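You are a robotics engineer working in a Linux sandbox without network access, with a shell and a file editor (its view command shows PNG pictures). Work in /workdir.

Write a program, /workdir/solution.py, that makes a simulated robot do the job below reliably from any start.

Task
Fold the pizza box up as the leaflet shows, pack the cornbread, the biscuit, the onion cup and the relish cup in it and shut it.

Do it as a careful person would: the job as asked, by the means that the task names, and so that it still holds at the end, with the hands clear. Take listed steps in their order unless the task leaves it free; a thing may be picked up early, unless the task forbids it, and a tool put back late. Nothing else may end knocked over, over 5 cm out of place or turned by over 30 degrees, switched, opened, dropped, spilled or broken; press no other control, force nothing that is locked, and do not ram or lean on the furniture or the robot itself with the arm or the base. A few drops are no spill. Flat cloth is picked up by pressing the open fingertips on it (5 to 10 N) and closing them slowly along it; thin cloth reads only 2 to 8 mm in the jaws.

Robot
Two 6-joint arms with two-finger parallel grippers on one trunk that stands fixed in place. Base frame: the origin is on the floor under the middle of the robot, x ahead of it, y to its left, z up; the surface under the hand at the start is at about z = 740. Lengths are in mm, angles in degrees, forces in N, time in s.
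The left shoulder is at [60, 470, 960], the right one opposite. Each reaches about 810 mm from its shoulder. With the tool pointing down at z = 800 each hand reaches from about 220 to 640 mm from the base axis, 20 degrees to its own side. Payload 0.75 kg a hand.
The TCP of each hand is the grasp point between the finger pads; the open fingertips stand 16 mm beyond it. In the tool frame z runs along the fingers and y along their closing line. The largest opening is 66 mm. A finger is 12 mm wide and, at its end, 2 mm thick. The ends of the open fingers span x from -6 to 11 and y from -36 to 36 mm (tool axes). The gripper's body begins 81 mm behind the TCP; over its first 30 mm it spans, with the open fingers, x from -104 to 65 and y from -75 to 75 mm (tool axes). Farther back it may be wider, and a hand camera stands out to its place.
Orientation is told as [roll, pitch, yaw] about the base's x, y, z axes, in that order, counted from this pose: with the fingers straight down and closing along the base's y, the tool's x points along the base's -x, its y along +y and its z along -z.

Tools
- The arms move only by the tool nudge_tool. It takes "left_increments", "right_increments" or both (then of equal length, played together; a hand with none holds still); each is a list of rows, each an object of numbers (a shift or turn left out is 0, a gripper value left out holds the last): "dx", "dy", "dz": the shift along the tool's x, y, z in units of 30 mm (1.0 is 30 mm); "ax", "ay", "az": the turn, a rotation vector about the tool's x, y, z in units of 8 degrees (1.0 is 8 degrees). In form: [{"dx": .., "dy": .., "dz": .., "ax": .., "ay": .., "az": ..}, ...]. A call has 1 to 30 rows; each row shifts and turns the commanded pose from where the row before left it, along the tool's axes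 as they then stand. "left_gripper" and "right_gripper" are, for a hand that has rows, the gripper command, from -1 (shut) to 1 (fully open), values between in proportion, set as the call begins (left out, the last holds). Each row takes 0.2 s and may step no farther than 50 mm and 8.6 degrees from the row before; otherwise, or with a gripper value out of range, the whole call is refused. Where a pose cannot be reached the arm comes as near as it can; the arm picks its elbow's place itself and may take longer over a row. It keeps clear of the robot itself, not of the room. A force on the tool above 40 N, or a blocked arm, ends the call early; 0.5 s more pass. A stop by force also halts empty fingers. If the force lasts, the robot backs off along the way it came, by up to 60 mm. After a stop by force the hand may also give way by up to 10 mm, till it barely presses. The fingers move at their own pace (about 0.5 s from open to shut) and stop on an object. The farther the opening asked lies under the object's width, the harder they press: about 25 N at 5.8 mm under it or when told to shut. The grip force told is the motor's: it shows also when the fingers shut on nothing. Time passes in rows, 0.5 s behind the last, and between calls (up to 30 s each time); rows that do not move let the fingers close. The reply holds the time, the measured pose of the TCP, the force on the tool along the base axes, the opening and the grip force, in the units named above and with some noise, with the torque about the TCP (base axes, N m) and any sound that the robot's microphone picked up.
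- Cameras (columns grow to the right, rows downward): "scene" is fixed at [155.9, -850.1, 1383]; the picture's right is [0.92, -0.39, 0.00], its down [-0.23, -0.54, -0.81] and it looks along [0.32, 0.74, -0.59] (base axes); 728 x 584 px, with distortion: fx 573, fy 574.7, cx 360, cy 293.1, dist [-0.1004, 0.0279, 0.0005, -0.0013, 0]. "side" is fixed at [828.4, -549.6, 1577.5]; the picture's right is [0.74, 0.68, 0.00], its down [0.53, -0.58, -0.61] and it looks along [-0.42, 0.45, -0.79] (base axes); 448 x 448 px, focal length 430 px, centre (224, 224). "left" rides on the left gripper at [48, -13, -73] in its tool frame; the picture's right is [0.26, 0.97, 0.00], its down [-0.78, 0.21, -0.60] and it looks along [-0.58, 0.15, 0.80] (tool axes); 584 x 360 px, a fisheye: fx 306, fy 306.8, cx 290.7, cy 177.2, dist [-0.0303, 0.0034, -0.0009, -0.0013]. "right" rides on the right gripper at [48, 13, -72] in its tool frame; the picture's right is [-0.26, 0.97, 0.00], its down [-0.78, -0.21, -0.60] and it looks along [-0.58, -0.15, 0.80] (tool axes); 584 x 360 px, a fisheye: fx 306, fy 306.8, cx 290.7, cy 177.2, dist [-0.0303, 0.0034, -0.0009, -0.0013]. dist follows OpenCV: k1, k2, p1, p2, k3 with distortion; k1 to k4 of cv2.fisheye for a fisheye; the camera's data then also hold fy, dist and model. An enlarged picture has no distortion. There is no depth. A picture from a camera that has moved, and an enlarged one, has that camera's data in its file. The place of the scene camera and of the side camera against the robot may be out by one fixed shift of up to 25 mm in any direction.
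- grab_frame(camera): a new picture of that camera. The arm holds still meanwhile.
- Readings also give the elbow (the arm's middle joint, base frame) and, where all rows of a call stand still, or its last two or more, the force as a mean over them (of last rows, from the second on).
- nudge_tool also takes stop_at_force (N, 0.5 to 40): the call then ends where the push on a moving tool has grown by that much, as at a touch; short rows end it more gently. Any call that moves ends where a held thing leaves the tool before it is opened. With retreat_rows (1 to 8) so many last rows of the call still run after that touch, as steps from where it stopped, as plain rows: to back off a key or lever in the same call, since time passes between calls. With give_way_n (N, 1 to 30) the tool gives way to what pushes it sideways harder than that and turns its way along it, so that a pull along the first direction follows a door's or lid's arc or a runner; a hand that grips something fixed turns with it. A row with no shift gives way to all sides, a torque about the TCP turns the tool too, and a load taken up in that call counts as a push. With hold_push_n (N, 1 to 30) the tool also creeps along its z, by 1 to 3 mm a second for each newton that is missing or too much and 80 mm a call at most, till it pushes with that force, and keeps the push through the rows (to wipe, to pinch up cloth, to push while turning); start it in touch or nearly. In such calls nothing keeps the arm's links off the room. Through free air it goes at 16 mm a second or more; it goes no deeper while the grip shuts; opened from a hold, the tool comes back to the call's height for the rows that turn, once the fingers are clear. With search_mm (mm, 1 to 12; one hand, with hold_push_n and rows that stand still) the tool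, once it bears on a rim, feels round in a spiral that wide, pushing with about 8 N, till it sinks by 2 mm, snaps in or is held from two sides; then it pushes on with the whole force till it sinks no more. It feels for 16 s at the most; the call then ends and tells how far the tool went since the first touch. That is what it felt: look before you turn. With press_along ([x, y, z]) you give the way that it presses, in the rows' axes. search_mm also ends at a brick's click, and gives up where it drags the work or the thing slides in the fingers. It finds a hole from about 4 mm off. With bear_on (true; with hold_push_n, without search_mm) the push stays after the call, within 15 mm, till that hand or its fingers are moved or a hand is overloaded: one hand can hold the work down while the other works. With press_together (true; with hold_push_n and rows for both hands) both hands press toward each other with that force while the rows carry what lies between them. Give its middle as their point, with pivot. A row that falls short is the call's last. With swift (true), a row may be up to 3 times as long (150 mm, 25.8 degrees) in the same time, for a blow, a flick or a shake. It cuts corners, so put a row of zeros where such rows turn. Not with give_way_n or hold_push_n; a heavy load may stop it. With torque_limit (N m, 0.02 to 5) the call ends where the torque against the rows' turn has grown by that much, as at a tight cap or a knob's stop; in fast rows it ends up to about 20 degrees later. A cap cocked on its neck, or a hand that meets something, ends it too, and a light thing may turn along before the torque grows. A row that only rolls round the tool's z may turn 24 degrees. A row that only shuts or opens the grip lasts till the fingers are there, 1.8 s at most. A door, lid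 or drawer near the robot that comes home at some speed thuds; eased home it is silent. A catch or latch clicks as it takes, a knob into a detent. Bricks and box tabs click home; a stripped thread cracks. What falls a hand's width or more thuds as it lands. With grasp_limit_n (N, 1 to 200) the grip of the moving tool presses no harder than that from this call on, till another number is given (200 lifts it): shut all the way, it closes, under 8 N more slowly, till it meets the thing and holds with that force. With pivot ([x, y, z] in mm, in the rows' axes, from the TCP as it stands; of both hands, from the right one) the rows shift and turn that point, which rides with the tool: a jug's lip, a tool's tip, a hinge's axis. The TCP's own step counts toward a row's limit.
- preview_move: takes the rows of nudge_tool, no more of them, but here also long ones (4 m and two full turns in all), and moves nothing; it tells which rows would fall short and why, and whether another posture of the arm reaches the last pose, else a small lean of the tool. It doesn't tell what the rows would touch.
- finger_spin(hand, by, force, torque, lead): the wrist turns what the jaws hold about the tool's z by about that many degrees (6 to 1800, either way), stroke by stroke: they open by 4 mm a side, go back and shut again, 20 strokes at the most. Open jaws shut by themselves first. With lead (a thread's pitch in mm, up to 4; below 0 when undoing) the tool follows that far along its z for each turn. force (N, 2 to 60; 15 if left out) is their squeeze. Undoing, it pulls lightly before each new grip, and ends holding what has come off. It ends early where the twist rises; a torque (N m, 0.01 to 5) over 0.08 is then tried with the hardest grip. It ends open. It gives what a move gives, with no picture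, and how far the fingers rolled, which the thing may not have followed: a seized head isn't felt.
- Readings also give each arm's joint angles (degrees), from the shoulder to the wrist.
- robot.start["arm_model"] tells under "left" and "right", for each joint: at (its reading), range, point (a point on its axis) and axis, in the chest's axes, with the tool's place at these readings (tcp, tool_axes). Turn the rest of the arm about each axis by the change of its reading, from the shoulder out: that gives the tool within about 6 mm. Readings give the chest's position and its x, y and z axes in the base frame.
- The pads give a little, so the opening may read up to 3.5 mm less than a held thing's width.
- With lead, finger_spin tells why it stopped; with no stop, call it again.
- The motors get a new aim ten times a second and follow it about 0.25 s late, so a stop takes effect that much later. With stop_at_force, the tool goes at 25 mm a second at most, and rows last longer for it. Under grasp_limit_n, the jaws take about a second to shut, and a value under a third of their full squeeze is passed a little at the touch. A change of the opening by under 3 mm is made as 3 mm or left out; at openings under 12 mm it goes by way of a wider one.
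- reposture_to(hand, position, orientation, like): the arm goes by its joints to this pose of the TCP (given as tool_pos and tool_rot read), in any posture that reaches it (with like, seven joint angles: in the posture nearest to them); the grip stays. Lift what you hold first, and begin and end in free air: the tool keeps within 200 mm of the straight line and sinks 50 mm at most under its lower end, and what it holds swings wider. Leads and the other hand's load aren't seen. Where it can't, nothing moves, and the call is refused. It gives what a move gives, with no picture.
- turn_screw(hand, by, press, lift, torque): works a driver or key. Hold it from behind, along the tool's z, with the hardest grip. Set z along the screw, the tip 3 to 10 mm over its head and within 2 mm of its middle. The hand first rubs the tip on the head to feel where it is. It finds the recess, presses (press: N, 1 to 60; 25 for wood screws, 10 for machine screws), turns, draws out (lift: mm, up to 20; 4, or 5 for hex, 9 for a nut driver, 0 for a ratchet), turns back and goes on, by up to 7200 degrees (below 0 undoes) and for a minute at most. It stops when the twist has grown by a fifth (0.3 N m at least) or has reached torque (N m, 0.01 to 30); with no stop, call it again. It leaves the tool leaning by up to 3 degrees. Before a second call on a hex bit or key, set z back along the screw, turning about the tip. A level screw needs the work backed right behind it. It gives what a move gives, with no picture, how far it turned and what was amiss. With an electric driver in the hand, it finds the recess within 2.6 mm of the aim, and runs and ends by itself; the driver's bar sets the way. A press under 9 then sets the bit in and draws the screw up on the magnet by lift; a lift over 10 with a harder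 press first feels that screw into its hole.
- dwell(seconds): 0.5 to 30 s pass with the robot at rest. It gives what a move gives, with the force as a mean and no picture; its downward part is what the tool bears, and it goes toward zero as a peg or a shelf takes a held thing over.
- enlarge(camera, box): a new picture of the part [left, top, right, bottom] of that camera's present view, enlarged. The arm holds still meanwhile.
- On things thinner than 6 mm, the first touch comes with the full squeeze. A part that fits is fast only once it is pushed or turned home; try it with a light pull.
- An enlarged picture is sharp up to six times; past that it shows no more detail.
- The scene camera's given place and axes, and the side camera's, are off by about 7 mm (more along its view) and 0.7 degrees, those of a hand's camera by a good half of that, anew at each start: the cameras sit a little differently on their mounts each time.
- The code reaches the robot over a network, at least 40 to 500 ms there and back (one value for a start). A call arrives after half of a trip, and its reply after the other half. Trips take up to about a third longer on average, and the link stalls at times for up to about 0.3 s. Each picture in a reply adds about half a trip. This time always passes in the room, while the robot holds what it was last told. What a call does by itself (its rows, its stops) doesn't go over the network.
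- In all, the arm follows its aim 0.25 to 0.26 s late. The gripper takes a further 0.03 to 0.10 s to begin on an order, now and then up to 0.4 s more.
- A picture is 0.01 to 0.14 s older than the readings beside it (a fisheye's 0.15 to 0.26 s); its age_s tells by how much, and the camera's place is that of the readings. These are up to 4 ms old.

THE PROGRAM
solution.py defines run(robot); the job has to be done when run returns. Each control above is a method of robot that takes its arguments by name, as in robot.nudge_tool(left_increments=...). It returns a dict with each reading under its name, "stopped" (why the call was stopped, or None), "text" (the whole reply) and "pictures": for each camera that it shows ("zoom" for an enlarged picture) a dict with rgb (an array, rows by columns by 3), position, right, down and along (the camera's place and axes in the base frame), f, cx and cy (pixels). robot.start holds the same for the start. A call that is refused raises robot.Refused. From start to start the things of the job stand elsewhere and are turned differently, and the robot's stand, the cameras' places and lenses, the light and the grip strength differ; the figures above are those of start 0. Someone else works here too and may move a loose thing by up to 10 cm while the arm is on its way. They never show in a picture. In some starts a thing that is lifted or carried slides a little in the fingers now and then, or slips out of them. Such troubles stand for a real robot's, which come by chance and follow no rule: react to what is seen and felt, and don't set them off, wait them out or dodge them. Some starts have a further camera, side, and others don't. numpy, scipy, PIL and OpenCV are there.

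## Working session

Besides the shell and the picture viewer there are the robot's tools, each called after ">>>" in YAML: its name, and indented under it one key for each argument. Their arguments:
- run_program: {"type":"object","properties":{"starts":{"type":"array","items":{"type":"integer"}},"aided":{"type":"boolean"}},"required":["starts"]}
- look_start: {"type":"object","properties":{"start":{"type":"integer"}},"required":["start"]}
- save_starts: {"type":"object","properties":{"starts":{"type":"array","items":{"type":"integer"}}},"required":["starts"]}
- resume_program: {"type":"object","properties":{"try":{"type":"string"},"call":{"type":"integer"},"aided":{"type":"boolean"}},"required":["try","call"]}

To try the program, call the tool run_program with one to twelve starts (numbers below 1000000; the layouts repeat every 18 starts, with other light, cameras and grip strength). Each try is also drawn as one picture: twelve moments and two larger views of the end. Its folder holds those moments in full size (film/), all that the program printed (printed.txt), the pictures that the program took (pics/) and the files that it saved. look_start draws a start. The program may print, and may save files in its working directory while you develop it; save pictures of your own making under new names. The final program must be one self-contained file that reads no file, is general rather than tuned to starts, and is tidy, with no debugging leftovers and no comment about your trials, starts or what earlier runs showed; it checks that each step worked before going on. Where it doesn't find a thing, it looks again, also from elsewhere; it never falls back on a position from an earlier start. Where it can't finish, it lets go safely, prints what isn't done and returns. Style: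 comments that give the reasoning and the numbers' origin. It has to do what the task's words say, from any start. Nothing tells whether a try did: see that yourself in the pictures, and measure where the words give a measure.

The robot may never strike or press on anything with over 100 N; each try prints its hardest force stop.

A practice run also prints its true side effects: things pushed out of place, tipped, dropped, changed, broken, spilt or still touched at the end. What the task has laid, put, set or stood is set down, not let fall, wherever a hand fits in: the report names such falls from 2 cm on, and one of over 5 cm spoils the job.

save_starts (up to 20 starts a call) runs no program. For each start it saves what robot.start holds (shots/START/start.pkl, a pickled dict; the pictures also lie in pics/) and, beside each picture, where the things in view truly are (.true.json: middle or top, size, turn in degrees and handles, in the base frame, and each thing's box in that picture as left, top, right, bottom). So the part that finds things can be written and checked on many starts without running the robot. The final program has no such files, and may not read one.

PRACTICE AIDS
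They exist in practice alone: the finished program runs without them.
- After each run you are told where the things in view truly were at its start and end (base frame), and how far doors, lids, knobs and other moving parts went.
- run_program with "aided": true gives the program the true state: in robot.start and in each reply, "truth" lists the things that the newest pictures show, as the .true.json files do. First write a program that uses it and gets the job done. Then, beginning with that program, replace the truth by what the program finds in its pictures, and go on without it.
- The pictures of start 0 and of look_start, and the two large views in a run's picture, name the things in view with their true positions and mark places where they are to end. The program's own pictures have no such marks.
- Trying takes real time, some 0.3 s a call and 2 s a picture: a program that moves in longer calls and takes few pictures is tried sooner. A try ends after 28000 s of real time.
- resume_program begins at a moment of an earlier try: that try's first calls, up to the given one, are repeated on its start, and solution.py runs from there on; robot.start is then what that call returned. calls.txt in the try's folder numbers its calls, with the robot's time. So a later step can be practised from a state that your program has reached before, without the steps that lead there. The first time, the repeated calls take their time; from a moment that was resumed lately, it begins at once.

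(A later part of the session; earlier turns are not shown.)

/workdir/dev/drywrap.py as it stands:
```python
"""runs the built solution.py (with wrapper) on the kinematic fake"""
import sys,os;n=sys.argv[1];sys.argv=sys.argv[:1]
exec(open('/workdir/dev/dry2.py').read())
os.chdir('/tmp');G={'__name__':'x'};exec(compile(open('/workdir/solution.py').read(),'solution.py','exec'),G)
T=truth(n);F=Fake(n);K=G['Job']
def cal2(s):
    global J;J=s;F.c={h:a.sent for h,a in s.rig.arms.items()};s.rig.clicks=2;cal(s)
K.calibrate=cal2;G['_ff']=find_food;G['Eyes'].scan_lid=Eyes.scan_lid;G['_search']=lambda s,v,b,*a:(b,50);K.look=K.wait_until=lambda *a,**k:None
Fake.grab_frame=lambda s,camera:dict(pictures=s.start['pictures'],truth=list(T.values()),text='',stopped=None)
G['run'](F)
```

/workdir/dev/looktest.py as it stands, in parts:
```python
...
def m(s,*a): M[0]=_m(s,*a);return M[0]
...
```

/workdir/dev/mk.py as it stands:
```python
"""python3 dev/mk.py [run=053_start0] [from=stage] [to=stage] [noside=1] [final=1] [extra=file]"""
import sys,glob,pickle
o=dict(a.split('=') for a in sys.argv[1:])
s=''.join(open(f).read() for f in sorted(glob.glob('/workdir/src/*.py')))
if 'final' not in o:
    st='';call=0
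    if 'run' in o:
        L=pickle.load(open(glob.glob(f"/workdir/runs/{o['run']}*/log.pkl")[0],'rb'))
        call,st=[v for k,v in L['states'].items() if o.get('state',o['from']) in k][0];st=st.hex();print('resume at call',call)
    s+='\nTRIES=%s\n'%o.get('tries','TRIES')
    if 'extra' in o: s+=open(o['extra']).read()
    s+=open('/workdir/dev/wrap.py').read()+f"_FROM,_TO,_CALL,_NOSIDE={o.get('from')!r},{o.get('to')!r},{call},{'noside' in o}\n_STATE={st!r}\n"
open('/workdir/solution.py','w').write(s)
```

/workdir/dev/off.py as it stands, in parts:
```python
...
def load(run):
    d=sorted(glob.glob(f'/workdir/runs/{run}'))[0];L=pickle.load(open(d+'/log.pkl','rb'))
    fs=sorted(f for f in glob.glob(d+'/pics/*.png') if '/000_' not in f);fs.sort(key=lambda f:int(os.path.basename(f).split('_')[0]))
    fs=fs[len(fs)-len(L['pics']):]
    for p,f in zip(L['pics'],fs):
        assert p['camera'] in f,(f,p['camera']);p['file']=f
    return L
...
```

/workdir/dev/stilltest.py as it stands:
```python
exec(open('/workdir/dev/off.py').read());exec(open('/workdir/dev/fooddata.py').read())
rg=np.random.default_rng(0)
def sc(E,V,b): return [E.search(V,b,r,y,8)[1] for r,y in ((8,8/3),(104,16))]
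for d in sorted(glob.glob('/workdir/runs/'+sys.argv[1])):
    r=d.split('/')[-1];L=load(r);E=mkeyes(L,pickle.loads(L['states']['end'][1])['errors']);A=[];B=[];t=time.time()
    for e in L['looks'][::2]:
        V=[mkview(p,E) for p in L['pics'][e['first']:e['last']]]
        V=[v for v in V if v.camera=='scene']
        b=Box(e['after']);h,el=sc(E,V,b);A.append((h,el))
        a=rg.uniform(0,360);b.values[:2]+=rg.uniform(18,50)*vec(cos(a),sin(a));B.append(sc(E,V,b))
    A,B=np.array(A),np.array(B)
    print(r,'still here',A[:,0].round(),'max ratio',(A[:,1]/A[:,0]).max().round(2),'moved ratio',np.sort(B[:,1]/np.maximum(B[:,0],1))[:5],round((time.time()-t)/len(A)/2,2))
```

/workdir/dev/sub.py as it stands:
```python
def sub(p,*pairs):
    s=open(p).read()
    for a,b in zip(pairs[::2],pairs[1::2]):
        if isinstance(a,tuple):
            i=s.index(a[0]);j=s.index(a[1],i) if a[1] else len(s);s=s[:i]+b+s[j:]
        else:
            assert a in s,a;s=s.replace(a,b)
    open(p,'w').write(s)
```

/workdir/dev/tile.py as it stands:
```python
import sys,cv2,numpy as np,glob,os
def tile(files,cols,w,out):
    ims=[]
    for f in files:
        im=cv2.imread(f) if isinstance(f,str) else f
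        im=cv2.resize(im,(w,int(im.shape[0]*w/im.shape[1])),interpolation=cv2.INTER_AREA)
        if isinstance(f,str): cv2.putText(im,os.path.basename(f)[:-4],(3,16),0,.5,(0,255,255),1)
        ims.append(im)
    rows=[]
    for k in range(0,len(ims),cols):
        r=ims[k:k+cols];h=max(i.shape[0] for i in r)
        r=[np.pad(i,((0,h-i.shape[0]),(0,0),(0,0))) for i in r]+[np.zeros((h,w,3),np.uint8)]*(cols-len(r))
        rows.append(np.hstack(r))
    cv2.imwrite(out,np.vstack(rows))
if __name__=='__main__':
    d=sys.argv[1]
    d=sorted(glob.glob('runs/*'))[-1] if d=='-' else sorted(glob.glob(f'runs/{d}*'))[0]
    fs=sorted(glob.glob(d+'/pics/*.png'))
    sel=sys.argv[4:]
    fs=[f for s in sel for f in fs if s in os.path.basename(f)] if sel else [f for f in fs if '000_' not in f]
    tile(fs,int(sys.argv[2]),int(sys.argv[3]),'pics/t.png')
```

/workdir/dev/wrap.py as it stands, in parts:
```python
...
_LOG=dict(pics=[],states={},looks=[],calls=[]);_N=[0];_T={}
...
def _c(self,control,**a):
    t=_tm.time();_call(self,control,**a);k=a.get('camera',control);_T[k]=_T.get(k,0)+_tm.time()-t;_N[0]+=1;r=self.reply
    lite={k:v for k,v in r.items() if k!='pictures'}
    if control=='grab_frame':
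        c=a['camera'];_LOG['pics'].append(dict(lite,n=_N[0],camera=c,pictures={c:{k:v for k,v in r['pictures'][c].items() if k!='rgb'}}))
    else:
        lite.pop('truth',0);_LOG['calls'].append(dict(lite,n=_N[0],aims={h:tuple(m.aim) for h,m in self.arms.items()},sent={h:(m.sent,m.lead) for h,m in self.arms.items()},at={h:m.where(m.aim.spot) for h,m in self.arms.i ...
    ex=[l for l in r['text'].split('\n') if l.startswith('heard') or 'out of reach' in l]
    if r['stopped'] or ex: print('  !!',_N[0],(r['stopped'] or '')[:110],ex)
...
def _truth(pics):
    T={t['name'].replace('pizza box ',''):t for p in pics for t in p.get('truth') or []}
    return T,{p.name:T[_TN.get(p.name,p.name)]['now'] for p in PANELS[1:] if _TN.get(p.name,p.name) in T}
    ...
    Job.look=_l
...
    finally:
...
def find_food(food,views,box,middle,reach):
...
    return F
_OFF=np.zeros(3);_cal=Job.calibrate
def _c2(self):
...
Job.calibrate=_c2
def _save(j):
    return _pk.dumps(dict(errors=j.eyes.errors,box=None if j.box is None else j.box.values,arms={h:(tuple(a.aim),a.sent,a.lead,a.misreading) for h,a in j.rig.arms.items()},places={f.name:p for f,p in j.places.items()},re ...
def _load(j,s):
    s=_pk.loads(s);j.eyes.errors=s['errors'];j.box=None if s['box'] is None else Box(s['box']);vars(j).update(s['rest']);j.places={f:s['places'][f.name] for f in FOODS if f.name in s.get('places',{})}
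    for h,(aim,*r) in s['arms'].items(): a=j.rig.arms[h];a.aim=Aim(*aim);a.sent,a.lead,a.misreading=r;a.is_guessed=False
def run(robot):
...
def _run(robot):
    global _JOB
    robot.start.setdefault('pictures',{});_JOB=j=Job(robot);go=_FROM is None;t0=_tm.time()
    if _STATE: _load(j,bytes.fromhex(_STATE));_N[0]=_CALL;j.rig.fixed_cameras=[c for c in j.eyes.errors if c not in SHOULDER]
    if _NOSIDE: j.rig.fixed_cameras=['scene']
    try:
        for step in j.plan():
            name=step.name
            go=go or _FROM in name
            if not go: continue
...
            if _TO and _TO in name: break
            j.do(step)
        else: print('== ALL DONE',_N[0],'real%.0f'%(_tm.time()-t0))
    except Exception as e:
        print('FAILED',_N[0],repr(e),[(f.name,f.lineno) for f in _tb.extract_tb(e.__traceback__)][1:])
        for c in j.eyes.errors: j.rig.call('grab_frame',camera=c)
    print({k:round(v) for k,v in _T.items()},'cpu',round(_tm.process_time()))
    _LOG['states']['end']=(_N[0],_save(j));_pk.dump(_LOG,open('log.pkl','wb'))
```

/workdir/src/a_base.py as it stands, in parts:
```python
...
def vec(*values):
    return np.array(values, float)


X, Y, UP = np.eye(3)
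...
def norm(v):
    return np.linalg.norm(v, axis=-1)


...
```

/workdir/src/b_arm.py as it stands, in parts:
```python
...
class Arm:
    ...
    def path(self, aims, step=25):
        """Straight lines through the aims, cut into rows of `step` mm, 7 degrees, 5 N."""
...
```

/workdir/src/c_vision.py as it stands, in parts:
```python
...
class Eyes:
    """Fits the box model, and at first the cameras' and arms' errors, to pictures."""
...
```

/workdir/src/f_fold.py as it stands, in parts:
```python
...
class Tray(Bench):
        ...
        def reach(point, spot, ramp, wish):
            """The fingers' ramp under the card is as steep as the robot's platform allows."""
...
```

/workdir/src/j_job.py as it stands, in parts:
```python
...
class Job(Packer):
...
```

```bash
cd /workdir; cat > /tmp/e.py <<'EOF'
import sys; sys.path.insert(0,'/workdir/dev')
from sub import sub
sub('dev/wrap.py',
'def _save(j):','''_S=[];_search=Eyes.search
def _s(self,*a):
    r=_search(self,*a);_S.append(r);return r
Eyes.search=_s;_still=Job.check_still
def _cs(self,arm):
    _S.clear();i=len(_LOG['pics'])
    try: _still(self,arm)
    finally:
        if len(_S)==2:
            _LOG.setdefault('stills',[]).append(dict(n=_N[0],first=i,last=len(_LOG['pics']),box=self.box.values.copy(),scores=[s for _,s in _S]))
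            if _S[1][1]>1.15*_S[0][1]: print('  still?',_N[0],round(_S[0][1]),round(_S[1][1]),(_S[1][0].values-self.box.values)[[0,1,5]])
Job.check_still=_cs;_ff=find_food
def find_food(food,views,box,middle,reach):
    F=_ff(food,views,box,middle,reach);t=_truth(_LOG['pics'][-len(views):])[0].get(food.name);m,p=F[0]
    e=None if t is None else p[:3]-t['centre']-_OFF-UP*14
    _LOG.setdefault('foods',[]).append(dict(n=_N[0],food=food.name,last=len(_LOG['pics']),first=len(_LOG['pics'])-len(views),box=box.values.copy(),middle=middle,reach=reach,finds=F,error=e))
    if m<.25 or (e is not None and norm(e)>9) or (reach[0]<150 and norm((p-middle)[:2])>7): print('  food',_N[0],food.name,'m%.2f'%m,'err',e,'from',(p[:3]-middle[:3]))
    return F
_OFF=np.zeros(3);_cal=Job.calibrate
def _c2(self):
    _cal(self);t=_truth(_LOG['pics'][-2:])[0].get('pizza box')
    if t: _OFF[:]=self.box.origin-vec(*t['centre'][:2],752);print('gauge',_OFF)
Job.calibrate=_c2
def _save(j):''',
"_LOG['states'][name]=(_N[0],_save(j));print('==',name,_N[0],'t%.0f'%j.rig.reply['clock'],'real%.0f'%(_tm.time()-t0))",
"_LOG['states'][name]=(_N[0],_save(j));print('=',name.replace('the ','')[-14:],end=' ')",
"a.sent,a.lead,a.misreading=r","a.sent,a.lead,a.misreading=r;a.is_guessed=False",
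"aims={h:tuple(m.aim) for h,m in self.arms.items()},","aims={h:tuple(m.aim) for h,m in self.arms.items()},sent={h:(m.sent,m.lead) for h,m in self.arms.items()},")
sub('dev/mk.py',"s+='\\nTRIES=%s\\n'%o.get('tries',3)","s+='\\nTRIES=%s\\n'%o.get('tries','TRIES')")
sub('dev/drywrap.py',"K.calibrate=cal2;","K.calibrate=cal2;G['_ff']=find_food;G['Eyes'].scan_lid=Eyes.scan_lid;G['_search']=lambda s,v,b,*a:(b,50);")
EOF
python3 /tmp/e.py; python3 dev/mk.py; python3 dev/drywrap.py 4 2>&1 | grep -v '^$' | cut -c1-600 | tail; cat dev/p.sh
```

```text
FAILED 0 PicklingError("Can't pickle <class 'x.Food'>: import of module 'x' failed") [('_save', 1861)]
{'scene': 0, 'side': 0, 'left': 0, 'right': 0} cpu 1
WRAPPER PicklingError("Can't pickle <class 'x.Food'>: import of module 'x' failed")
r=${1:-$(ls /workdir/runs | tail -1 | cut -c1-3)}
for d in /workdir/runs/${r}*; do echo "#### $(basename $d)"; grep -v '^$' $d/printed.txt | grep -v '^== [a-z]' | cut -c1-230 | tail -${2:-99}; done
```

```bash
cd /workdir; sed -i "s/not in('rig','left','right','eyes','box','places')/not in('rig','left','right','eyes','box','places','mistaken')/" dev/wrap.py; python3 dev/mk.py; python3 dev/drywrap.py 4 2>&1 | grep -v '^$' | cut -c1-600 | tail
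```

```text
= find blank = start sides = lay lid flat = raise far side = aise near side =  near back ear = n far back ear = near front ear    150 [('fold_ear', 1211)] {'CLOSE': 9}
=  far front ear = ase front wall = into its slots = up lid's flaps = r wing upright = r wing upright = ease back wall = pack cornbread   food 483 cornbread m0.50 err [  -1. -238.   -7.] from [0. 0. 0.]
= pack biscuit   food 510 biscuit m0.50 err [ -14. -239.   -1.] from [0. 0. 0.]
= pack onion cup   food 537 onion cup m0.50 err [-179. -173.    3.] from [0. 0. 0.]
= ack relish cup   food 564 relish cup m0.50 err [-192. -174.    3.] from [0. 0. 0.]
= shut lid == ALL DONE 593 real27
{'nudge_tool': 20, 'reposture_to': 0, 'scene': 0, 'side': 0, 'right': 0, 'left': 0, 'dwell': 0} cpu 27
```

>>> run_program:
  starts: [2,3,6,8,9,10]
  aided: true

```text
start 2: the program ran to its end; ended at 1356 s after 755 calls; force stops 0; side effects: none; picture: runs/063_start2/film.png
truly, at the start (base frame, mm): pizza box middle [446.0, -103.0, 753.0], turned -179.0 degrees; cornbread middle [321.0, 208.0, 766.0], turned -86.0 degrees; pizza box inside top [446.0, -105.0, 755.0], turned -179.0 degrees; biscuit middle [401.0, 209.0, 765.0], turned 91.0 degrees; onion cup middle [480.0, 211.0, 766.0], turned 91.0 degrees; relish cup middle [561.0, 217.0, 775.0], turned 92.0 degrees; sheet pan middle [469.0, 303.0, 757.0], turned 69.0 degrees; pizza box right side middle [328.0, -106.0, 753.0], turned to -0.0 degrees (shut 90.0, open 0.0); pizza box right front ear middle [325.0, 17.0, 753.0], turned to 0.0 degrees (shut 90.0, open 0.0); pizza box front wall middle [443.0, 20.0, 753.0], turned to 0.0 degrees (shut 90.0, open 0.0); black packing board middle [446.0, -125.0, 746.0], turned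 -89.0 degrees; pizza box wall top middle [443.0, 50.0, 753.0], turned to 0.0 degrees (shut 90.0, open 0.0); pizza box inner wall middle [442.0, 79.0, 753.0], turned to 0.0 degrees (shut 90.0, open 0.0); pizza box right back ear middle [330.0, -228.0, 753.0], turned to 0.0 degrees (shut 90.0, open 0.0); pizza box back wall middle [448.0, -226.0, 753.0], turned to -0.0 degrees (shut 90.0, open 0.0); pizza box left side middle [564.0, -101.0, 753.0], turned to -0.0 degrees (shut 90.0, open 0.0)
truly, at the end (base frame, mm): pizza box wall top middle [375.0, 38.0, 806.0], turned to 94.3 degrees (shut 90.0, open 0.0); pizza box front wall middle [375.0, 42.0, 780.0], turned to 89.5 degrees (shut 90.0, open 0.0); pizza box inner wall middle [375.0, 35.0, 780.0], turned to 84.9 degrees (shut 90.0, open 0.0); pizza box lid flap middle [375.0, 30.0, 781.0], turned to 86.4 degrees (shut 90.0, open 0.0); sheet pan middle [469.0, 304.0, 756.0], turned 69.0 degrees; pizza box lid middle [375.0, -62.0, 805.0], turned to 93.4 degrees (shut 90.0, open 0.0); pizza box right side middle [283.0, -55.0, 780.0], turned to 89.8 degrees (shut 90.0, open 0.0); pizza box left lid wing middle [460.0, -59.0, 784.0], turned to 93.8 degrees (shut 90.0, open 0.0); pizza box left side middle [467.0, -55.0, 780.0], turned to 89.8 degrees (shut 90.0, open 0.0); pizza box back wall middle [375.0, -153.0, 780.0], turned to 87.7 degrees (shut 90.0, open 0.0); black packing board middle [446.0, -124.0, 746.0], turned -89.0 degrees
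truly, parts that move: pizza box right side turns from 90 (shut) to 0 (open) degrees: -0 at the start, -0.1 to 137.8 on the way, 89.8 at the end; pizza box right front ear turns from 90 (shut) to 0 (open) degrees: 0 at the start, -4.7 to 145.5 on the way, 89.6 at the end; pizza box front wall turns from 90 (shut) to 0 (open) degrees: 0 at the start, -7.7 to 90.4 on the way, 89.5 at the end; pizza box wall top turns from 90 (shut) to 0 (open) degrees: 0 at the start, -0.1 to 95 on the way, 94.3 at the end; pizza box inner wall turns from 90 (shut) to 0 (open) degrees: 0 at the start, 0 to 109 on the way, 84.9 at the end; pizza box right back ear turns from 90 (shut) to 0 (open) degrees: 0 at the start, -4.9 to 150.9 on the way, 89.5 at the end; pizza box back wall turns from 90 (shut) to 0 (open) degrees: -0 at the start, -0 to 89.6 on the way, 87.7 at the end; pizza box left side turns from 90 (shut) to 0 (open) degrees: -0 at the start, -0 to 139.1 on the way, 89.8 at the end

start 3: the program ran to its end; ended at 1318 s after 815 calls; force stops 0; side effects: none; picture: runs/063_start3/film.png
truly, at the start (base frame, mm): pizza box middle [449.0, -138.0, 753.0], turned 180.0 degrees; cornbread middle [328.0, 174.0, 772.0], turned -86.0 degrees; pizza box inside top [449.0, -140.0, 755.0], turned 180.0 degrees; biscuit middle [409.0, 179.0, 775.0], turned 88.0 degrees; onion cup middle [491.0, 175.0, 766.0], turned 90.0 degrees; relish cup middle [570.0, 175.0, 766.0], turned 90.0 degrees; pizza box right side middle [331.0, -138.0, 753.0], turned to 0.0 degrees (shut 90.0, open 0.0); black packing board middle [449.0, -160.0, 746.0], turned -90.0 degrees; pizza box right back ear middle [331.0, -260.0, 753.0], turned to 0.0 degrees (shut 90.0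, open 0.0); pizza box back wall middle [449.0, -261.0, 753.0], turned to 0.0 degrees (shut 90.0, open 0.0); pizza box right front ear middle [332.0, -15.0, 753.0], turned to -0.0 degrees (shut 90.0, open 0.0); pizza box front wall middle [450.0, -15.0, 753.0], turned to 0.0 degrees (shut 90.0, open 0.0); pizza box wall top middle [450.0, 15.0, 754.0], turned to 0.0 degrees (shut 90.0, open 0.0); pizza box left side middle [568.0, -138.0, 753.0], turned to 0.0 degrees (shut 90.0, open 0.0); pizza box inner wall middle [450.0, 44.0, 754.0], turned to 0.0 degrees (shut 90.0, open 0.0); pizza box left back ear middle [567.0, -261.0, 753.0], turned to 0.0 degrees (shut 90.0, open 0.0)
truly, at the end (base frame, mm): pizza box wall top middle [375.0, 39.0, 806.0], turned to 94.8 degrees (shut 90.0, open 0.0); pizza box front wall middle [375.0, 42.0, 780.0], turned to 89.5 degrees (shut 90.0, open 0.0); pizza box inner wall middle [375.0, 35.0, 780.0], turned to 84.4 degrees (shut 90.0, open 0.0); pizza box lid flap middle [375.0, 31.0, 782.0], turned to 86.7 degrees (shut 90.0, open 0.0); sheet pan middle [487.0, 273.0, 756.0], turned 117.0 degrees; pizza box lid middle [374.0, -62.0, 805.0], turned to 93.0 degrees (shut 90.0, open 0.0); pizza box right lid wing middle [289.0, -57.0, 784.0], turned to 95.7 degrees (shut 90.0, open 0.0); pizza box right side middle [282.0, -53.0, 780.0], turned to 89.8 degrees (shut 90.0, open 0.0); pizza box left side middle [466.0, -56.0, 780.0], turned to 89.8 degrees (shut 90.0, open 0.0); pizza box back wall middle [373.0, -152.0, 780.0], turned to 87.7 degrees (shut 90.0, open 0.0); black packing board middle [449.0, -159.0, 746.0], turned -90.0 degrees
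truly, parts that move: pizza box right side turns from 90 (shut) to 0 (open) degrees: 0 at the start, 0 to 138 on the way, 89.8 at the end; pizza box right back ear turns from 90 (shut) to 0 (open) degrees: 0 at the start, -5.1 to 149.9 on the way, 89.5 at the end; pizza box back wall turns from 90 (shut) to 0 (open) degrees: 0 at the start, 0 to 90.4 on the way, 87.7 at the end; pizza box right front ear turns from 90 (shut) to 0 (open) degrees: -0 at the start, -5 to 146.2 on the way, 89.6 at the end; pizza box front wall turns from 90 (shut) to 0 (open) degrees: 0 at the start, -7.8 to 90.4 on the way, 89.5 at the end; pizza box wall top turns from 90 (shut) to 0 (open) degrees: 0 at the start, -0.1 to 95 on the way, 94.8 at the end; pizza box left side turns from 90 (shut) to 0 (open) degrees: 0 at the start, 0 to 138.7 on the way, 89.8 at the end; pizza box inner wall turns from 90 (shut) to 0 (open) degrees: 0 at the start, 0 to 109.5 on the way, 84.4 at the end

start 6: the program ran to its end; ended at 179 s after 131 calls; force stops 0; side effects: none; picture: runs/063_start6/film.png
truly, at the start (base frame, mm): pizza box middle [449.0, -159.0, 753.0], turned 179.0 degrees; cornbread middle [333.0, 150.0, 774.0], turned -89.0 degrees; pizza box inside top [449.0, -161.0, 755.0], turned 179.0 degrees; biscuit middle [415.0, 157.0, 774.0], turned 89.0 degrees; onion cup middle [497.0, 184.0, 770.0], turned 92.0 degrees; relish cup middle [572.0, 153.0, 770.0], turned 89.0 degrees; pizza box right side middle [330.0, -157.0, 753.0], turned to -0.0 degrees (shut 90.0, open 0.0); sheet pan middle [462.0, 196.0, 757.0], turned 81.0 degrees; pizza box right front ear middle [332.0, -35.0, 753.0], turned to -0.0 degrees (shut 90.0, open 0.0); pizza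 box inner wall middle [451.0, 24.0, 753.0], turned to 0.0 degrees (shut 90.0, open 0.0); pizza box right back ear middle [329.0, -280.0, 753.0], turned to 0.0 degrees (shut 90.0, open 0.0); pizza box wall top middle [450.0, -6.0, 753.0], turned to 0.0 degrees (shut 90.0, open 0.0); black packing board middle [448.0, -181.0, 746.0], turned -91.0 degrees; pizza box front wall middle [450.0, -36.0, 753.0], turned to -0.0 degrees (shut 90.0, open 0.0); pizza box back wall middle [447.0, -282.0, 753.0], turned to 0.0 degrees (shut 90.0, open 0.0); pizza box left side middle [567.0, -160.0, 753.0], turned to -0.0 degrees (shut 90.0, open 0.0)
truly, at the end (base frame, mm): pizza box middle [406.0, -202.0, 753.0], turned 178.0 degrees; cornbread middle [333.0, 150.0, 774.0], turned -90.0 degrees; pizza box inside top [406.0, -204.0, 755.0], turned 178.0 degrees; biscuit middle [415.0, 157.0, 774.0], turned 89.0 degrees; onion cup middle [497.0, 184.0, 770.0], turned 92.0 degrees; relish cup middle [572.0, 153.0, 770.0], turned 89.0 degrees; pizza box lid middle [399.0, -443.0, 753.0], turned to 0.0 degrees (shut 90.0, open 0.0); pizza box inner wall middle [411.0, -20.0, 753.0], turned to -0.0 degrees (shut 90.0, open 0.0); pizza box right lid wing middle [291.0, -444.0, 754.0], turned to 0.0 degrees (shut 90.0, open 0.0); pizza box wall top middle [411.0, -49.0, 753.0], turned to 0.0 degrees (shut 90.0, open 0.0); pizza box front wall middle [410.0, -79.0, 753.0], turned to 0.0 degrees (shut 90.0, open 0.0); pizza box lid flap middle [396.0, -557.0, 753.0], turned to 0.0 degrees (shut 90.0, open 0.0); pizza box back wall middle [403.0, -325.0, 753.0], turned to -0.0 degrees (shut 90.0, open 0.0); pizza box right front ear middle [292.0, -76.0, 754.0], turned to 0.0 degrees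 (shut 90.0, open 0.0); pizza box left lid wing middle [507.0, -450.0, 754.0], turned to 0.0 degrees (shut 90.0, open 0.0); pizza box right back ear middle [285.0, -321.0, 754.0], turned to 0.0 degrees (shut 90.0, open 0.0)
truly, parts that move: pizza box right side turns from 90 (shut) to 0 (open) degrees: -0 at the start, -0 to -0 on the way, 0 at the end; pizza box right front ear turns from 90 (shut) to 0 (open) degrees: -0 at the start, -0 to -0 on the way, 0 at the end; pizza box inner wall turns from 90 (shut) to 0 (open) degrees: 0 at the start, 0 to 0 on the way, -0 at the end; pizza box right back ear turns from 90 (shut) to 0 (open) degrees: 0 at the start, 0 to 0 on the way, 0 at the end; pizza box wall top turns from 90 (shut) to 0 (open) degrees: 0 at the start, 0 to 0 on the way, 0 at the end; pizza box front wall turns from 90 (shut) to 0 (open) degrees: -0 at the start, -0 to -0 on the way, 0 at the end; pizza box back wall turns from 90 (shut) to 0 (open) degrees: 0 at the start, 0 to 0 on the way, -0 at the end; pizza box left side turns from 90 (shut) to 0 (open) degrees: -0 at the start, -0 to -0 on the way, 0 at the end

start 8: the program ran to its end; ended at 1363 s after 807 calls; force stops 0; side effects: none; picture: runs/063_start8/film.png
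truly, at the start (base frame, mm): pizza box middle [441.0, -55.0, 753.0], turned 179.0 degrees; cornbread middle [326.0, 259.0, 770.0], turned -88.0 degrees; pizza box inside top [441.0, -57.0, 755.0], turned 179.0 degrees; biscuit middle [399.0, 245.0, 773.0], turned 102.0 degrees; onion cup middle [476.0, 254.0, 770.0], turned 101.0 degrees; relish cup middle [553.0, 269.0, 770.0], turned 101.0 degrees; pizza box right side middle [323.0, -54.0, 753.0], turned to 0.0 degrees (shut 90.0, open 0.0); pizza box right front ear middle [324.0, 69.0, 753.0], turned to -0.0 degrees (shut 90.0, open 0.0); black packing board middle [441.0, -77.0, 746.0], turned -91.0 degrees; pizza box front wall middle [442.0, 68.0, 753.0], turned to -0.0 degrees (shut 90.0, open 0.0); sheet pan middle [426.0, 275.0, 757.0], turned -92.0 degrees; pizza box wall top middle [442.0, 98.0, 753.0], turned to -0.0 degrees (shut 90.0, open 0.0); pizza box right back ear middle [322.0, -177.0, 753.0], turned to 0.0 degrees (shut 90.0, open 0.0); pizza box inner wall middle [442.0, 127.0, 753.0], turned to 0.0 degrees (shut 90.0, open 0.0); pizza box back wall middle [440.0, -178.0, 753.0], turned to -0.0 degrees (shut 90.0, open 0.0); pizza box left side middle [559.0, -56.0, 753.0], turned to 0.0 degrees (shut 90.0, open 0.0)
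truly, at the end (base frame, mm): pizza box middle [376.0, -60.0, 753.0], turned 180.0 degrees; pizza box wall top middle [377.0, 34.0, 806.0], turned to 94.5 degrees (shut 90.0, open 0.0); pizza box front wall middle [377.0, 37.0, 780.0], turned to 89.5 degrees (shut 90.0, open 0.0); pizza box inner wall middle [377.0, 30.0, 780.0], turned to 84.7 degrees (shut 90.0, open 0.0); sheet pan middle [425.0, 276.0, 757.0], turned -92.0 degrees; pizza box lid flap middle [377.0, 25.0, 783.0], turned to 86.9 degrees (shut 90.0, open 0.0); pizza box lid middle [376.0, -67.0, 806.0], turned to 92.9 degrees (shut 90.0, open 0.0); pizza box right lid wing middle [291.0, -63.0, 785.0], turned to 93.8 degrees (shut 90.0, open 0.0); pizza box right side middle [285.0, -59.0, 780.0], turned to 89.8 degrees (shut 90.0, open 0.0); pizza box left side middle [468.0, -60.0, 780.0], turned to 89.8 degrees (shut 90.0, open 0.0); black packing board middle [440.0, -76.0, 746.0], turned -91.0 degrees; pizza box back wall middle [375.0, -157.0, 780.0], turned to 87.7 degrees (shut 90.0, open 0.0)
truly, parts that move: pizza box right side turns from 90 (shut) to 0 (open) degrees: 0 at the start, 0 to 137.7 on the way, 89.8 at the end; pizza box right front ear turns from 90 (shut) to 0 (open) degrees: -0 at the start, -4.6 to 147.7 on the way, 89.6 at the end; pizza box front wall turns from 90 (shut) to 0 (open) degrees: -0 at the start, -6.6 to 90.4 on the way, 89.5 at the end; pizza box wall top turns from 90 (shut) to 0 (open) degrees: -0 at the start, -0.2 to 95 on the way, 94.5 at the end; pizza box right back ear turns from 90 (shut) to 0 (open) degrees: 0 at the start, -4.7 to 150.1 on the way, 88.7 at the end; pizza box inner wall turns from 90 (shut) to 0 (open) degrees: 0 at the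 start, 0 to 108.9 on the way, 84.7 at the end; pizza box back wall turns from 90 (shut) to 0 (open) degrees: -0 at the start, -0 to 87.7 on the way, 87.7 at the end; pizza box left side turns from 90 (shut) to 0 (open) degrees: 0 at the start, 0 to 139 on the way, 89.8 at the end

start 9: the program ran to its end; ended at 1427 s after 768 calls; force stops 0; side effects: none; picture: runs/063_start9/film.png
truly, at the start (base frame, mm): pizza box middle [450.0, -177.0, 753.0], turned -176.0 degrees; cornbread middle [368.0, 124.0, 766.0], turned -86.0 degrees; pizza box inside top [450.0, -179.0, 755.0], turned -176.0 degrees; biscuit middle [448.0, 126.0, 765.0], turned 91.0 degrees; onion cup middle [520.0, 153.0, 773.0], turned 80.0 degrees; relish cup middle [595.0, 132.0, 770.0], turned 80.0 degrees; pizza box right side middle [332.0, -185.0, 753.0], turned to -0.0 degrees (shut 90.0, open 0.0); pizza box right front ear middle [324.0, -62.0, 753.0], turned to -0.0 degrees (shut 90.0, open 0.0); black packing board middle [495.0, -208.0, 746.0], turned -89.0 degrees; pizza box front wall middle [442.0, -54.0, 753.0], turned to -0.0 degrees (shut 90.0, open 0.0); pizza box right back ear middle [340.0, -307.0, 753.0], turned to 0.0 degrees (shut 90.0, open 0.0); pizza box back wall middle [458.0, -300.0, 753.0], turned to -0.0 degrees (shut 90.0, open 0.0); pizza box wall top middle [440.0, -24.0, 753.0], turned to -0.0 degrees (shut 90.0, open 0.0); pizza box left side middle [568.0, -169.0, 753.0], turned to 0.0 degrees (shut 90.0, open 0.0); pizza box inner wall middle [438.0, 5.0, 753.0], turned to 0.0 degrees (shut 90.0, open 0.0); pizza box left front ear middle [559.0, -47.0, 753.0], turned to -0.0 degrees (shut 90.0, open 0.0)
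truly, at the end (base frame, mm): pizza box wall top middle [378.0, 38.0, 806.0], turned to 94.8 degrees (shut 90.0, open 0.0); pizza box front wall middle [378.0, 41.0, 780.0], turned to 89.5 degrees (shut 90.0, open 0.0); pizza box lid flap middle [378.0, 30.0, 787.0], turned to 88.0 degrees (shut 90.0, open 0.0); sheet pan middle [516.0, 191.0, 757.0], turned -111.0 degrees; pizza box lid middle [379.0, -63.0, 808.0], turned to 91.6 degrees (shut 90.0, open 0.0); pizza box right side middle [287.0, -57.0, 780.0], turned to 89.8 degrees (shut 90.0, open 0.0); pizza box left lid wing middle [464.0, -58.0, 787.0], turned to 96.0 degrees (shut 90.0, open 0.0); pizza box left side middle [470.0, -54.0, 780.0], turned to 89.8 degrees (shut 90.0, open 0.0); pizza box back wall middle [380.0, -153.0, 780.0], turned to 87.6 degrees (shut 90.0, open 0.0); black packing board middle [494.0, -208.0, 746.0], turned -89.0 degrees
truly, parts that move: pizza box right side turns from 90 (shut) to 0 (open) degrees: -0 at the start, -0.6 to 137.7 on the way, 89.8 at the end; pizza box right front ear turns from 90 (shut) to 0 (open) degrees: -0 at the start, -4.5 to 145.7 on the way, 89.6 at the end; pizza box front wall turns from 90 (shut) to 0 (open) degrees: -0 at the start, -6.9 to 90.4 on the way, 89.5 at the end; pizza box right back ear turns from 90 (shut) to 0 (open) degrees: 0 at the start, -4.7 to 150.1 on the way, 89.5 at the end; pizza box back wall turns from 90 (shut) to 0 (open) degrees: -0 at the start, -0 to 90.5 on the way, 87.6 at the end; pizza box wall top turns from 90 (shut) to 0 (open) degrees: -0 at the start, -0.2 to 94.9 on the way, 94.8 at the end; pizza box left side turns from 90 (shut) to 0 (open) degrees: 0 at the start, 0 to 138.6 on the way, 89.8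 at the end; pizza box inner wall turns from 90 (shut) to 0 (open) degrees: 0 at the start, 0 to 109.9 on the way, 84.3 at the end

start 10: the program ran to its end; ended at 1457 s after 757 calls; force stops 0; side effects: none; picture: runs/063_start10/film.png
truly, at the start (base frame, mm): pizza box middle [447.0, -79.0, 753.0], turned 179.0 degrees; cornbread middle [336.0, 237.0, 770.0], turned -88.0 degrees; pizza box inside top [447.0, -80.0, 755.0], turned 179.0 degrees; biscuit middle [416.0, 235.0, 769.0], turned 89.0 degrees; onion cup middle [495.0, 234.0, 770.0], turned 89.0 degrees; relish cup middle [574.0, 232.0, 770.0], turned 89.0 degrees; pizza box right side middle [329.0, -76.0, 753.0], turned to 0.0 degrees (shut 90.0, open 0.0); pizza box right front ear middle [332.0, 46.0, 753.0], turned to -0.0 degrees (shut 90.0, open 0.0); pizza box front wall middle [450.0, 45.0, 753.0], turned to -0.0 degrees (shut 90.0, open 0.0); black packing board middle [447.0, -100.0, 746.0], turned -91.0 degrees; pizza box wall top middle [450.0, 74.0, 753.0], turned to -0.0 degrees (shut 90.0, open 0.0); pizza box right back ear middle [327.0, -199.0, 753.0], turned to 0.0 degrees (shut 90.0, open 0.0); pizza box inner wall middle [451.0, 104.0, 753.0], turned to 0.0 degrees (shut 90.0, open 0.0); sheet pan middle [454.0, 235.0, 757.0], turned -91.0 degrees; pizza box back wall middle [445.0, -202.0, 753.0], turned to -0.0 degrees (shut 90.0, open 0.0); pizza box left side middle [565.0, -81.0, 753.0], turned to 0.0 degrees (shut 90.0, open 0.0)
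truly, at the end (base frame, mm): pizza box middle [382.0, -58.0, 753.0], turned -179.0 degrees; pizza box wall top middle [380.0, 35.0, 806.0], turned to 93.9 degrees (shut 90.0, open 0.0); sheet pan middle [453.0, 235.0, 757.0], turned -91.0 degrees; pizza box front wall middle [380.0, 38.0, 780.0], turned to 89.5 degrees (shut 90.0, open 0.0); pizza box lid flap middle [380.0, 27.0, 784.0], turned to 87.2 degrees (shut 90.0, open 0.0); pizza box inner wall middle [380.0, 31.0, 780.0], turned to 85.4 degrees (shut 90.0, open 0.0); pizza box lid middle [382.0, -66.0, 806.0], turned to 92.6 degrees (shut 90.0, open 0.0); pizza box right lid wing middle [296.0, -64.0, 785.0], turned to 92.2 degrees (shut 90.0, open 0.0); pizza box right side middle [290.0, -60.0, 780.0], turned to 89.8 degrees (shut 90.0, open 0.0); pizza box left lid wing middle [467.0, -61.0, 785.0], turned to 93.3 degrees (shut 90.0, open 0.0); pizza box left side middle [473.0, -57.0, 780.0], turned to 89.8 degrees (shut 90.0, open 0.0); pizza box back wall middle [383.0, -156.0, 780.0], turned to 87.6 degrees (shut 90.0, open 0.0); black packing board middle [446.0, -100.0, 746.0], turned -91.0 degrees
truly, parts that move: pizza box right side turns from 90 (shut) to 0 (open) degrees: 0 at the start, 0 to 137.8 on the way, 89.8 at the end; pizza box right front ear turns from 90 (shut) to 0 (open) degrees: -0 at the start, -4.7 to 145.3 on the way, 89.6 at the end; pizza box front wall turns from 90 (shut) to 0 (open) degrees: -0 at the start, -7.9 to 90.5 on the way, 89.5 at the end; pizza box wall top turns from 90 (shut) to 0 (open) degrees: -0 at the start, -0.2 to 95 on the way, 93.9 at the end; pizza box right back ear turns from 90 (shut) to 0 (open) degrees: 0 at the start, -4.8 to 150.3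 on the way, 89.5 at the end; pizza box inner wall turns from 90 (shut) to 0 (open) degrees: 0 at the start, 0 to 110.3 on the way, 85.4 at the end; pizza box back wall turns from 90 (shut) to 0 (open) degrees: -0 at the start, -0 to 87.6 on the way, 87.6 at the end; pizza box left side turns from 90 (shut) to 0 (open) degrees: 0 at the start, 0 to 138.7 on the way, 89.8 at the end
```

```bash
cd /workdir; cat > dev/p.sh <<'EOF'
# only the unusual lines; third arg "all" prints everything
r=${1:-$(ls /workdir/runs | tail -1 | cut -c1-3)}
for d in /workdir/runs/${r}*; do echo "#### $(basename $d)"; grep -v '^$' $d/printed.txt | if [ "$3" = all ]; then cat; else grep -E '!!|Trouble|FAIL|still|food|ALL DONE|WRAP|Gave| m0\.[0-5]'; fi | cut -c1-200 | tail -${2:-99}; done
EOF
sh dev/p.sh 063; sh dev/p.sh 063_start6 99 all
```

```text
#### 063_start10
= into its slots   !! 363  ['heard: click, click']
== ALL DONE 757 real1870
#### 063_start2
= into its slots   !! 363  ['heard: click, click']
= pack onion cup   !! 670 stopped in row 6 (left hand): the held thing left the tool; the commanded pose is now the measured one []
== ALL DONE 755 real1763
#### 063_start3
= into its slots   !! 379  ['heard: click, click']
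= pack cornbread   !! 609 stopped in row 3 (left hand): the held thing left the tool; the commanded pose is now the measured one []
Trouble (pack the cornbread): the cornbread is not in the hand
= pack biscuit   food 673 biscuit m0.45 err [-0.4  3.7  0.1] from [-0.7 11.9  7.4]
= pack onion cup   food 715 onion cup m0.54 err [-0.6 -0.2 -2.2] from [-28.7 -94.    0.4]
== ALL DONE 815 real1725
#### 063_start6
FAILED 127 StepFailed('could not slide the box into place') [('do', 1773), ('do', 1784)]
#### 063_start8
= into its slots   !! 407 stopped in row 6 (left hand): the held thing left the tool; the commanded pose is now the measured one []
  !! 426  ['heard: click, click']
== ALL DONE 807 real1815
#### 063_start9
= into its slots   !! 388  ['heard: click, click']
== ALL DONE 768 real1834
#### 063_start6
= find blank gauge [ 1.3 -2.1 -0.4]
66 m0.97 [ 450.2 -161.3   -0.7] [449.0, -159.0] -1.0 
= start sides 82 m0.91 [ 407.  -204.6   -1.8] [406.0, -202.0] -2.0 
98 m0.91 [ 407.2 -204.7   -1.8] [406.0, -202.0] -2.0 
114 m0.90 [ 407.6 -204.6   -1.7] [406.0, -202.0] -2.0 
127 m0.91 [ 407.7 -204.7   -1.7] [406.0, -202.0] -2.0 
FAILED 127 StepFailed('could not slide the box into place') [('do', 1773), ('do', 1784)]
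{'nudge_tool': 98, 'reposture_to': 3, 'dwell': 14, 'left': 10, 'right': 13, 'scene': 8, 'side': 4} cpu 11
```

```bash
cd /workdir; cat > /tmp/sl.py <<'EOF'
exec(open('/workdir/dev/off.py').read())
for d in sorted(glob.glob('/workdir/runs/06[13]*')):
    L=pickle.load(open(d+'/log.pkl','rb'));C=L['calls']
    for i,c in enumerate(C):
        if c['line'][-1][0]=='slide_blank' and C[i-1]['line'][-1][0]!='slide_blank':
            j=i
            while C[j+1]['line'][-1][0]=='slide_blank': j+=1
            a,b=C[i-1],C[j];e=[e for e in L['looks'] if e['n']>c['n']][0]
            print(d[-12:],len(c['moved']),'cmd',(b['aims']['right'][0]-a['aims']['right'][0])[:2],'tip',(b['at']['right']-a['at']['right'])[:2],'box',(e['after']-c['box'])[[0,1,5]],'yaw0 %.1f'%c['box'][5],'tip0 err',(a['at']['right']-a['aims']['right'][0]))
EOF
python3 /tmp/sl.py
```

```text
s/061_start1 1 cmd [ -43.9 -152.4] tip [ -47.  -149.1] box [ -31.6 -111.1    0.3] yaw0 -1.0 tip0 err [-1.2 -1.4 -2. ]
s/061_start1 1 cmd [ -5.2 -13.5] tip [-7.6 -9.8] box [-5.2 -8.4 -0. ] yaw0 -0.7 tip0 err [-1.8 -1.6 -2.3]
/061_start12 1 cmd [ -43.9 -128. ] tip [ -46.3 -123.6] box [-31.2 -93.   -0.2] yaw0 -0.4 tip0 err [-1.3 -1.4 -0.9]
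/061_start12 1 cmd [ 23.2 -20.5] tip [ 16.4 -10.1] box [ 19.1 -14.1   0.1] yaw0 -0.1 tip0 err [-1.8 -2.3 -1.6]
/061_start15 1 cmd [ -54.  -146.3] tip [ -56.4 -139.3] box [ -39.5 -106.9    0.1] yaw0 -1.7 tip0 err [-0.9 -1.8 -1.1]
/061_start15 1 cmd [ -4.8 -12.6] tip [-7.2 -5.9] box [-5.6 -6.8  0. ] yaw0 -1.7 tip0 err [-1.9 -2.7 -0.8]
s/061_start4 1 cmd [-124.1  -49.8] tip [-128.   -51.1] box [-82.3 -38.8  -4.2] yaw0 1.1 tip0 err [ 0.  -0.6 -1.2]
s/061_start4 2 cmd [-10.2  -2.4] tip [-10.2   0.9] box [-55.7  -9.1  -4.8] yaw0 -3.1 tip0 err [-1.4 -1.  -1.4]
s/061_start4 2 cmd [71.7  6.8] tip [66.2  4.6] box [49.6  4.9 10.6] yaw0 -7.9 tip0 err [-2.7 -0.9 -1.6]
s/061_start4 2 cmd [-17.9   4. ] tip [-14.1   1.5] box [-6.5  1.8 -1.9] yaw0 2.6 tip0 err [-3.1 -1.2 -1.4]
s/061_start4 1 cmd [-25.   -2.3] tip [-23.1  -2.8] box [-15.  -2.  -2.] yaw0 1.8 tip0 err [-1.8 -1.8 -1.6]
s/061_start5 1 cmd [-125.1 -198.5] tip [-127.1 -194.7] box [ -87.2 -153.5   -2.9] yaw0 1.7 tip0 err [-2.  -1.6 -2.5]
s/061_start5 1 cmd [-8.5 -7.3] tip [-9.4 -4.5] box [-6.7 -4.7 -0. ] yaw0 -1.2 tip0 err [-1.8 -0.  -2.6]
s/061_start7 1 cmd [-55. -94.] tip [-53.4 -87.3] box [-37.5 -70.1  -1.1] yaw0 0.4 tip0 err [-2.  -1.4  0.6]
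s/061_start7 1 cmd [-5.2 -6.6] tip [-3.8 -2. ] box [-3.1 -3.4 -0.1] yaw0 -0.7 tip0 err [-2.2 -1.   0.4]
/063_start10 1 cmd [ -54.9 -160.5] tip [ -56.8 -153.3] box [ -44.7 -130.4    0. ] yaw0 -1.0 tip0 err [-1.9 -1.9 -2. ]
s/063_start2 1 cmd [ -64.6 -127.5] tip [ -67.  -122.6] box [-45.  -94.3  -0.8] yaw0 1.3 tip0 err [-0.1 -0.5 -0.4]
s/063_start2 1 cmd [-18.5 -19.6] tip [-20.2 -16.1] box [-12.8 -14.5  -1.6] yaw0 1.6 tip0 err [ 0.1 -1.1 -0.4]
s/063_start3 1 cmd [-62.7 -80.4] tip [-62.8 -77.6] box [-44. -58.  -0.] yaw0 -0.2 tip0 err [-1.2  0.2 -0.6]
s/063_start3 1 cmd [-7.6 -8. ] tip [-4.1 -2.3] box [-2.1 -2.   0. ] yaw0 -0.3 tip0 err [-2.4 -2.6 -0.6]
s/063_start3 1 cmd [-22.8  -4.1] tip [-17.5  -4.4] box [-12.   -3.6  -0.9] yaw0 0.8 tip0 err [-1.3 -0.9 -0.7]
s/063_start6 1 cmd [-58.3 -54.8] tip [-55.7 -51.3] box [-43.2 -43.3  -1. ] yaw0 -0.7 tip0 err [-1.5 -0.5  0.3]
s/063_start6 1 cmd [-1.7 -0.9] tip [-0.7  0.2] box [ 0.2 -0.   0. ] yaw0 -1.8 tip0 err [-1.4 -1.2  0. ]
s/063_start6 1 cmd [-1.9 -0.9] tip [-0.4  0.1] box [0.4 0.1 0. ] yaw0 -1.8 tip0 err [-1.8 -0.9  0.3]
s/063_start6 1 cmd [-2.4 -1. ] tip [-0.6 -0.2] box [ 0.1 -0.1  0.1] yaw0 -1.7 tip0 err [-1.  -0.8  0.3]
s/063_start8 1 cmd [ -51.5 -192.1] tip [ -55.8 -187.4] box [ -36.  -134.5    1.3] yaw0 0.1 tip0 err [-0.6 -2.8 -1.3]
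s/063_start8 1 cmd [ -9.8 -23.7] tip [-12.4 -18.7] box [ -6.9 -13.9  -0.4] yaw0 1.4 tip0 err [-1.4 -2.6 -1.9]
s/063_start9 2 cmd [-64.2 -30.5] tip [-62.9 -27.7] box [-32.7 -19.2  -2.4] yaw0 3.2 tip0 err [-1.3 -0.6 -0.6]
s/063_start9 1 cmd [-17.   -6.9] tip [-13.6  -5.4] box [-9.1 -4.6 -0.9] yaw0 0.8 tip0 err [-2.1 -1.3 -0.6]
s/063_start9 1 cmd [-20.5   1.3] tip [-17.2   0.3] box [-13.4   0.5  -0.6] yaw0 -0.2 tip0 err [-1.  -1.  -0.8]
```

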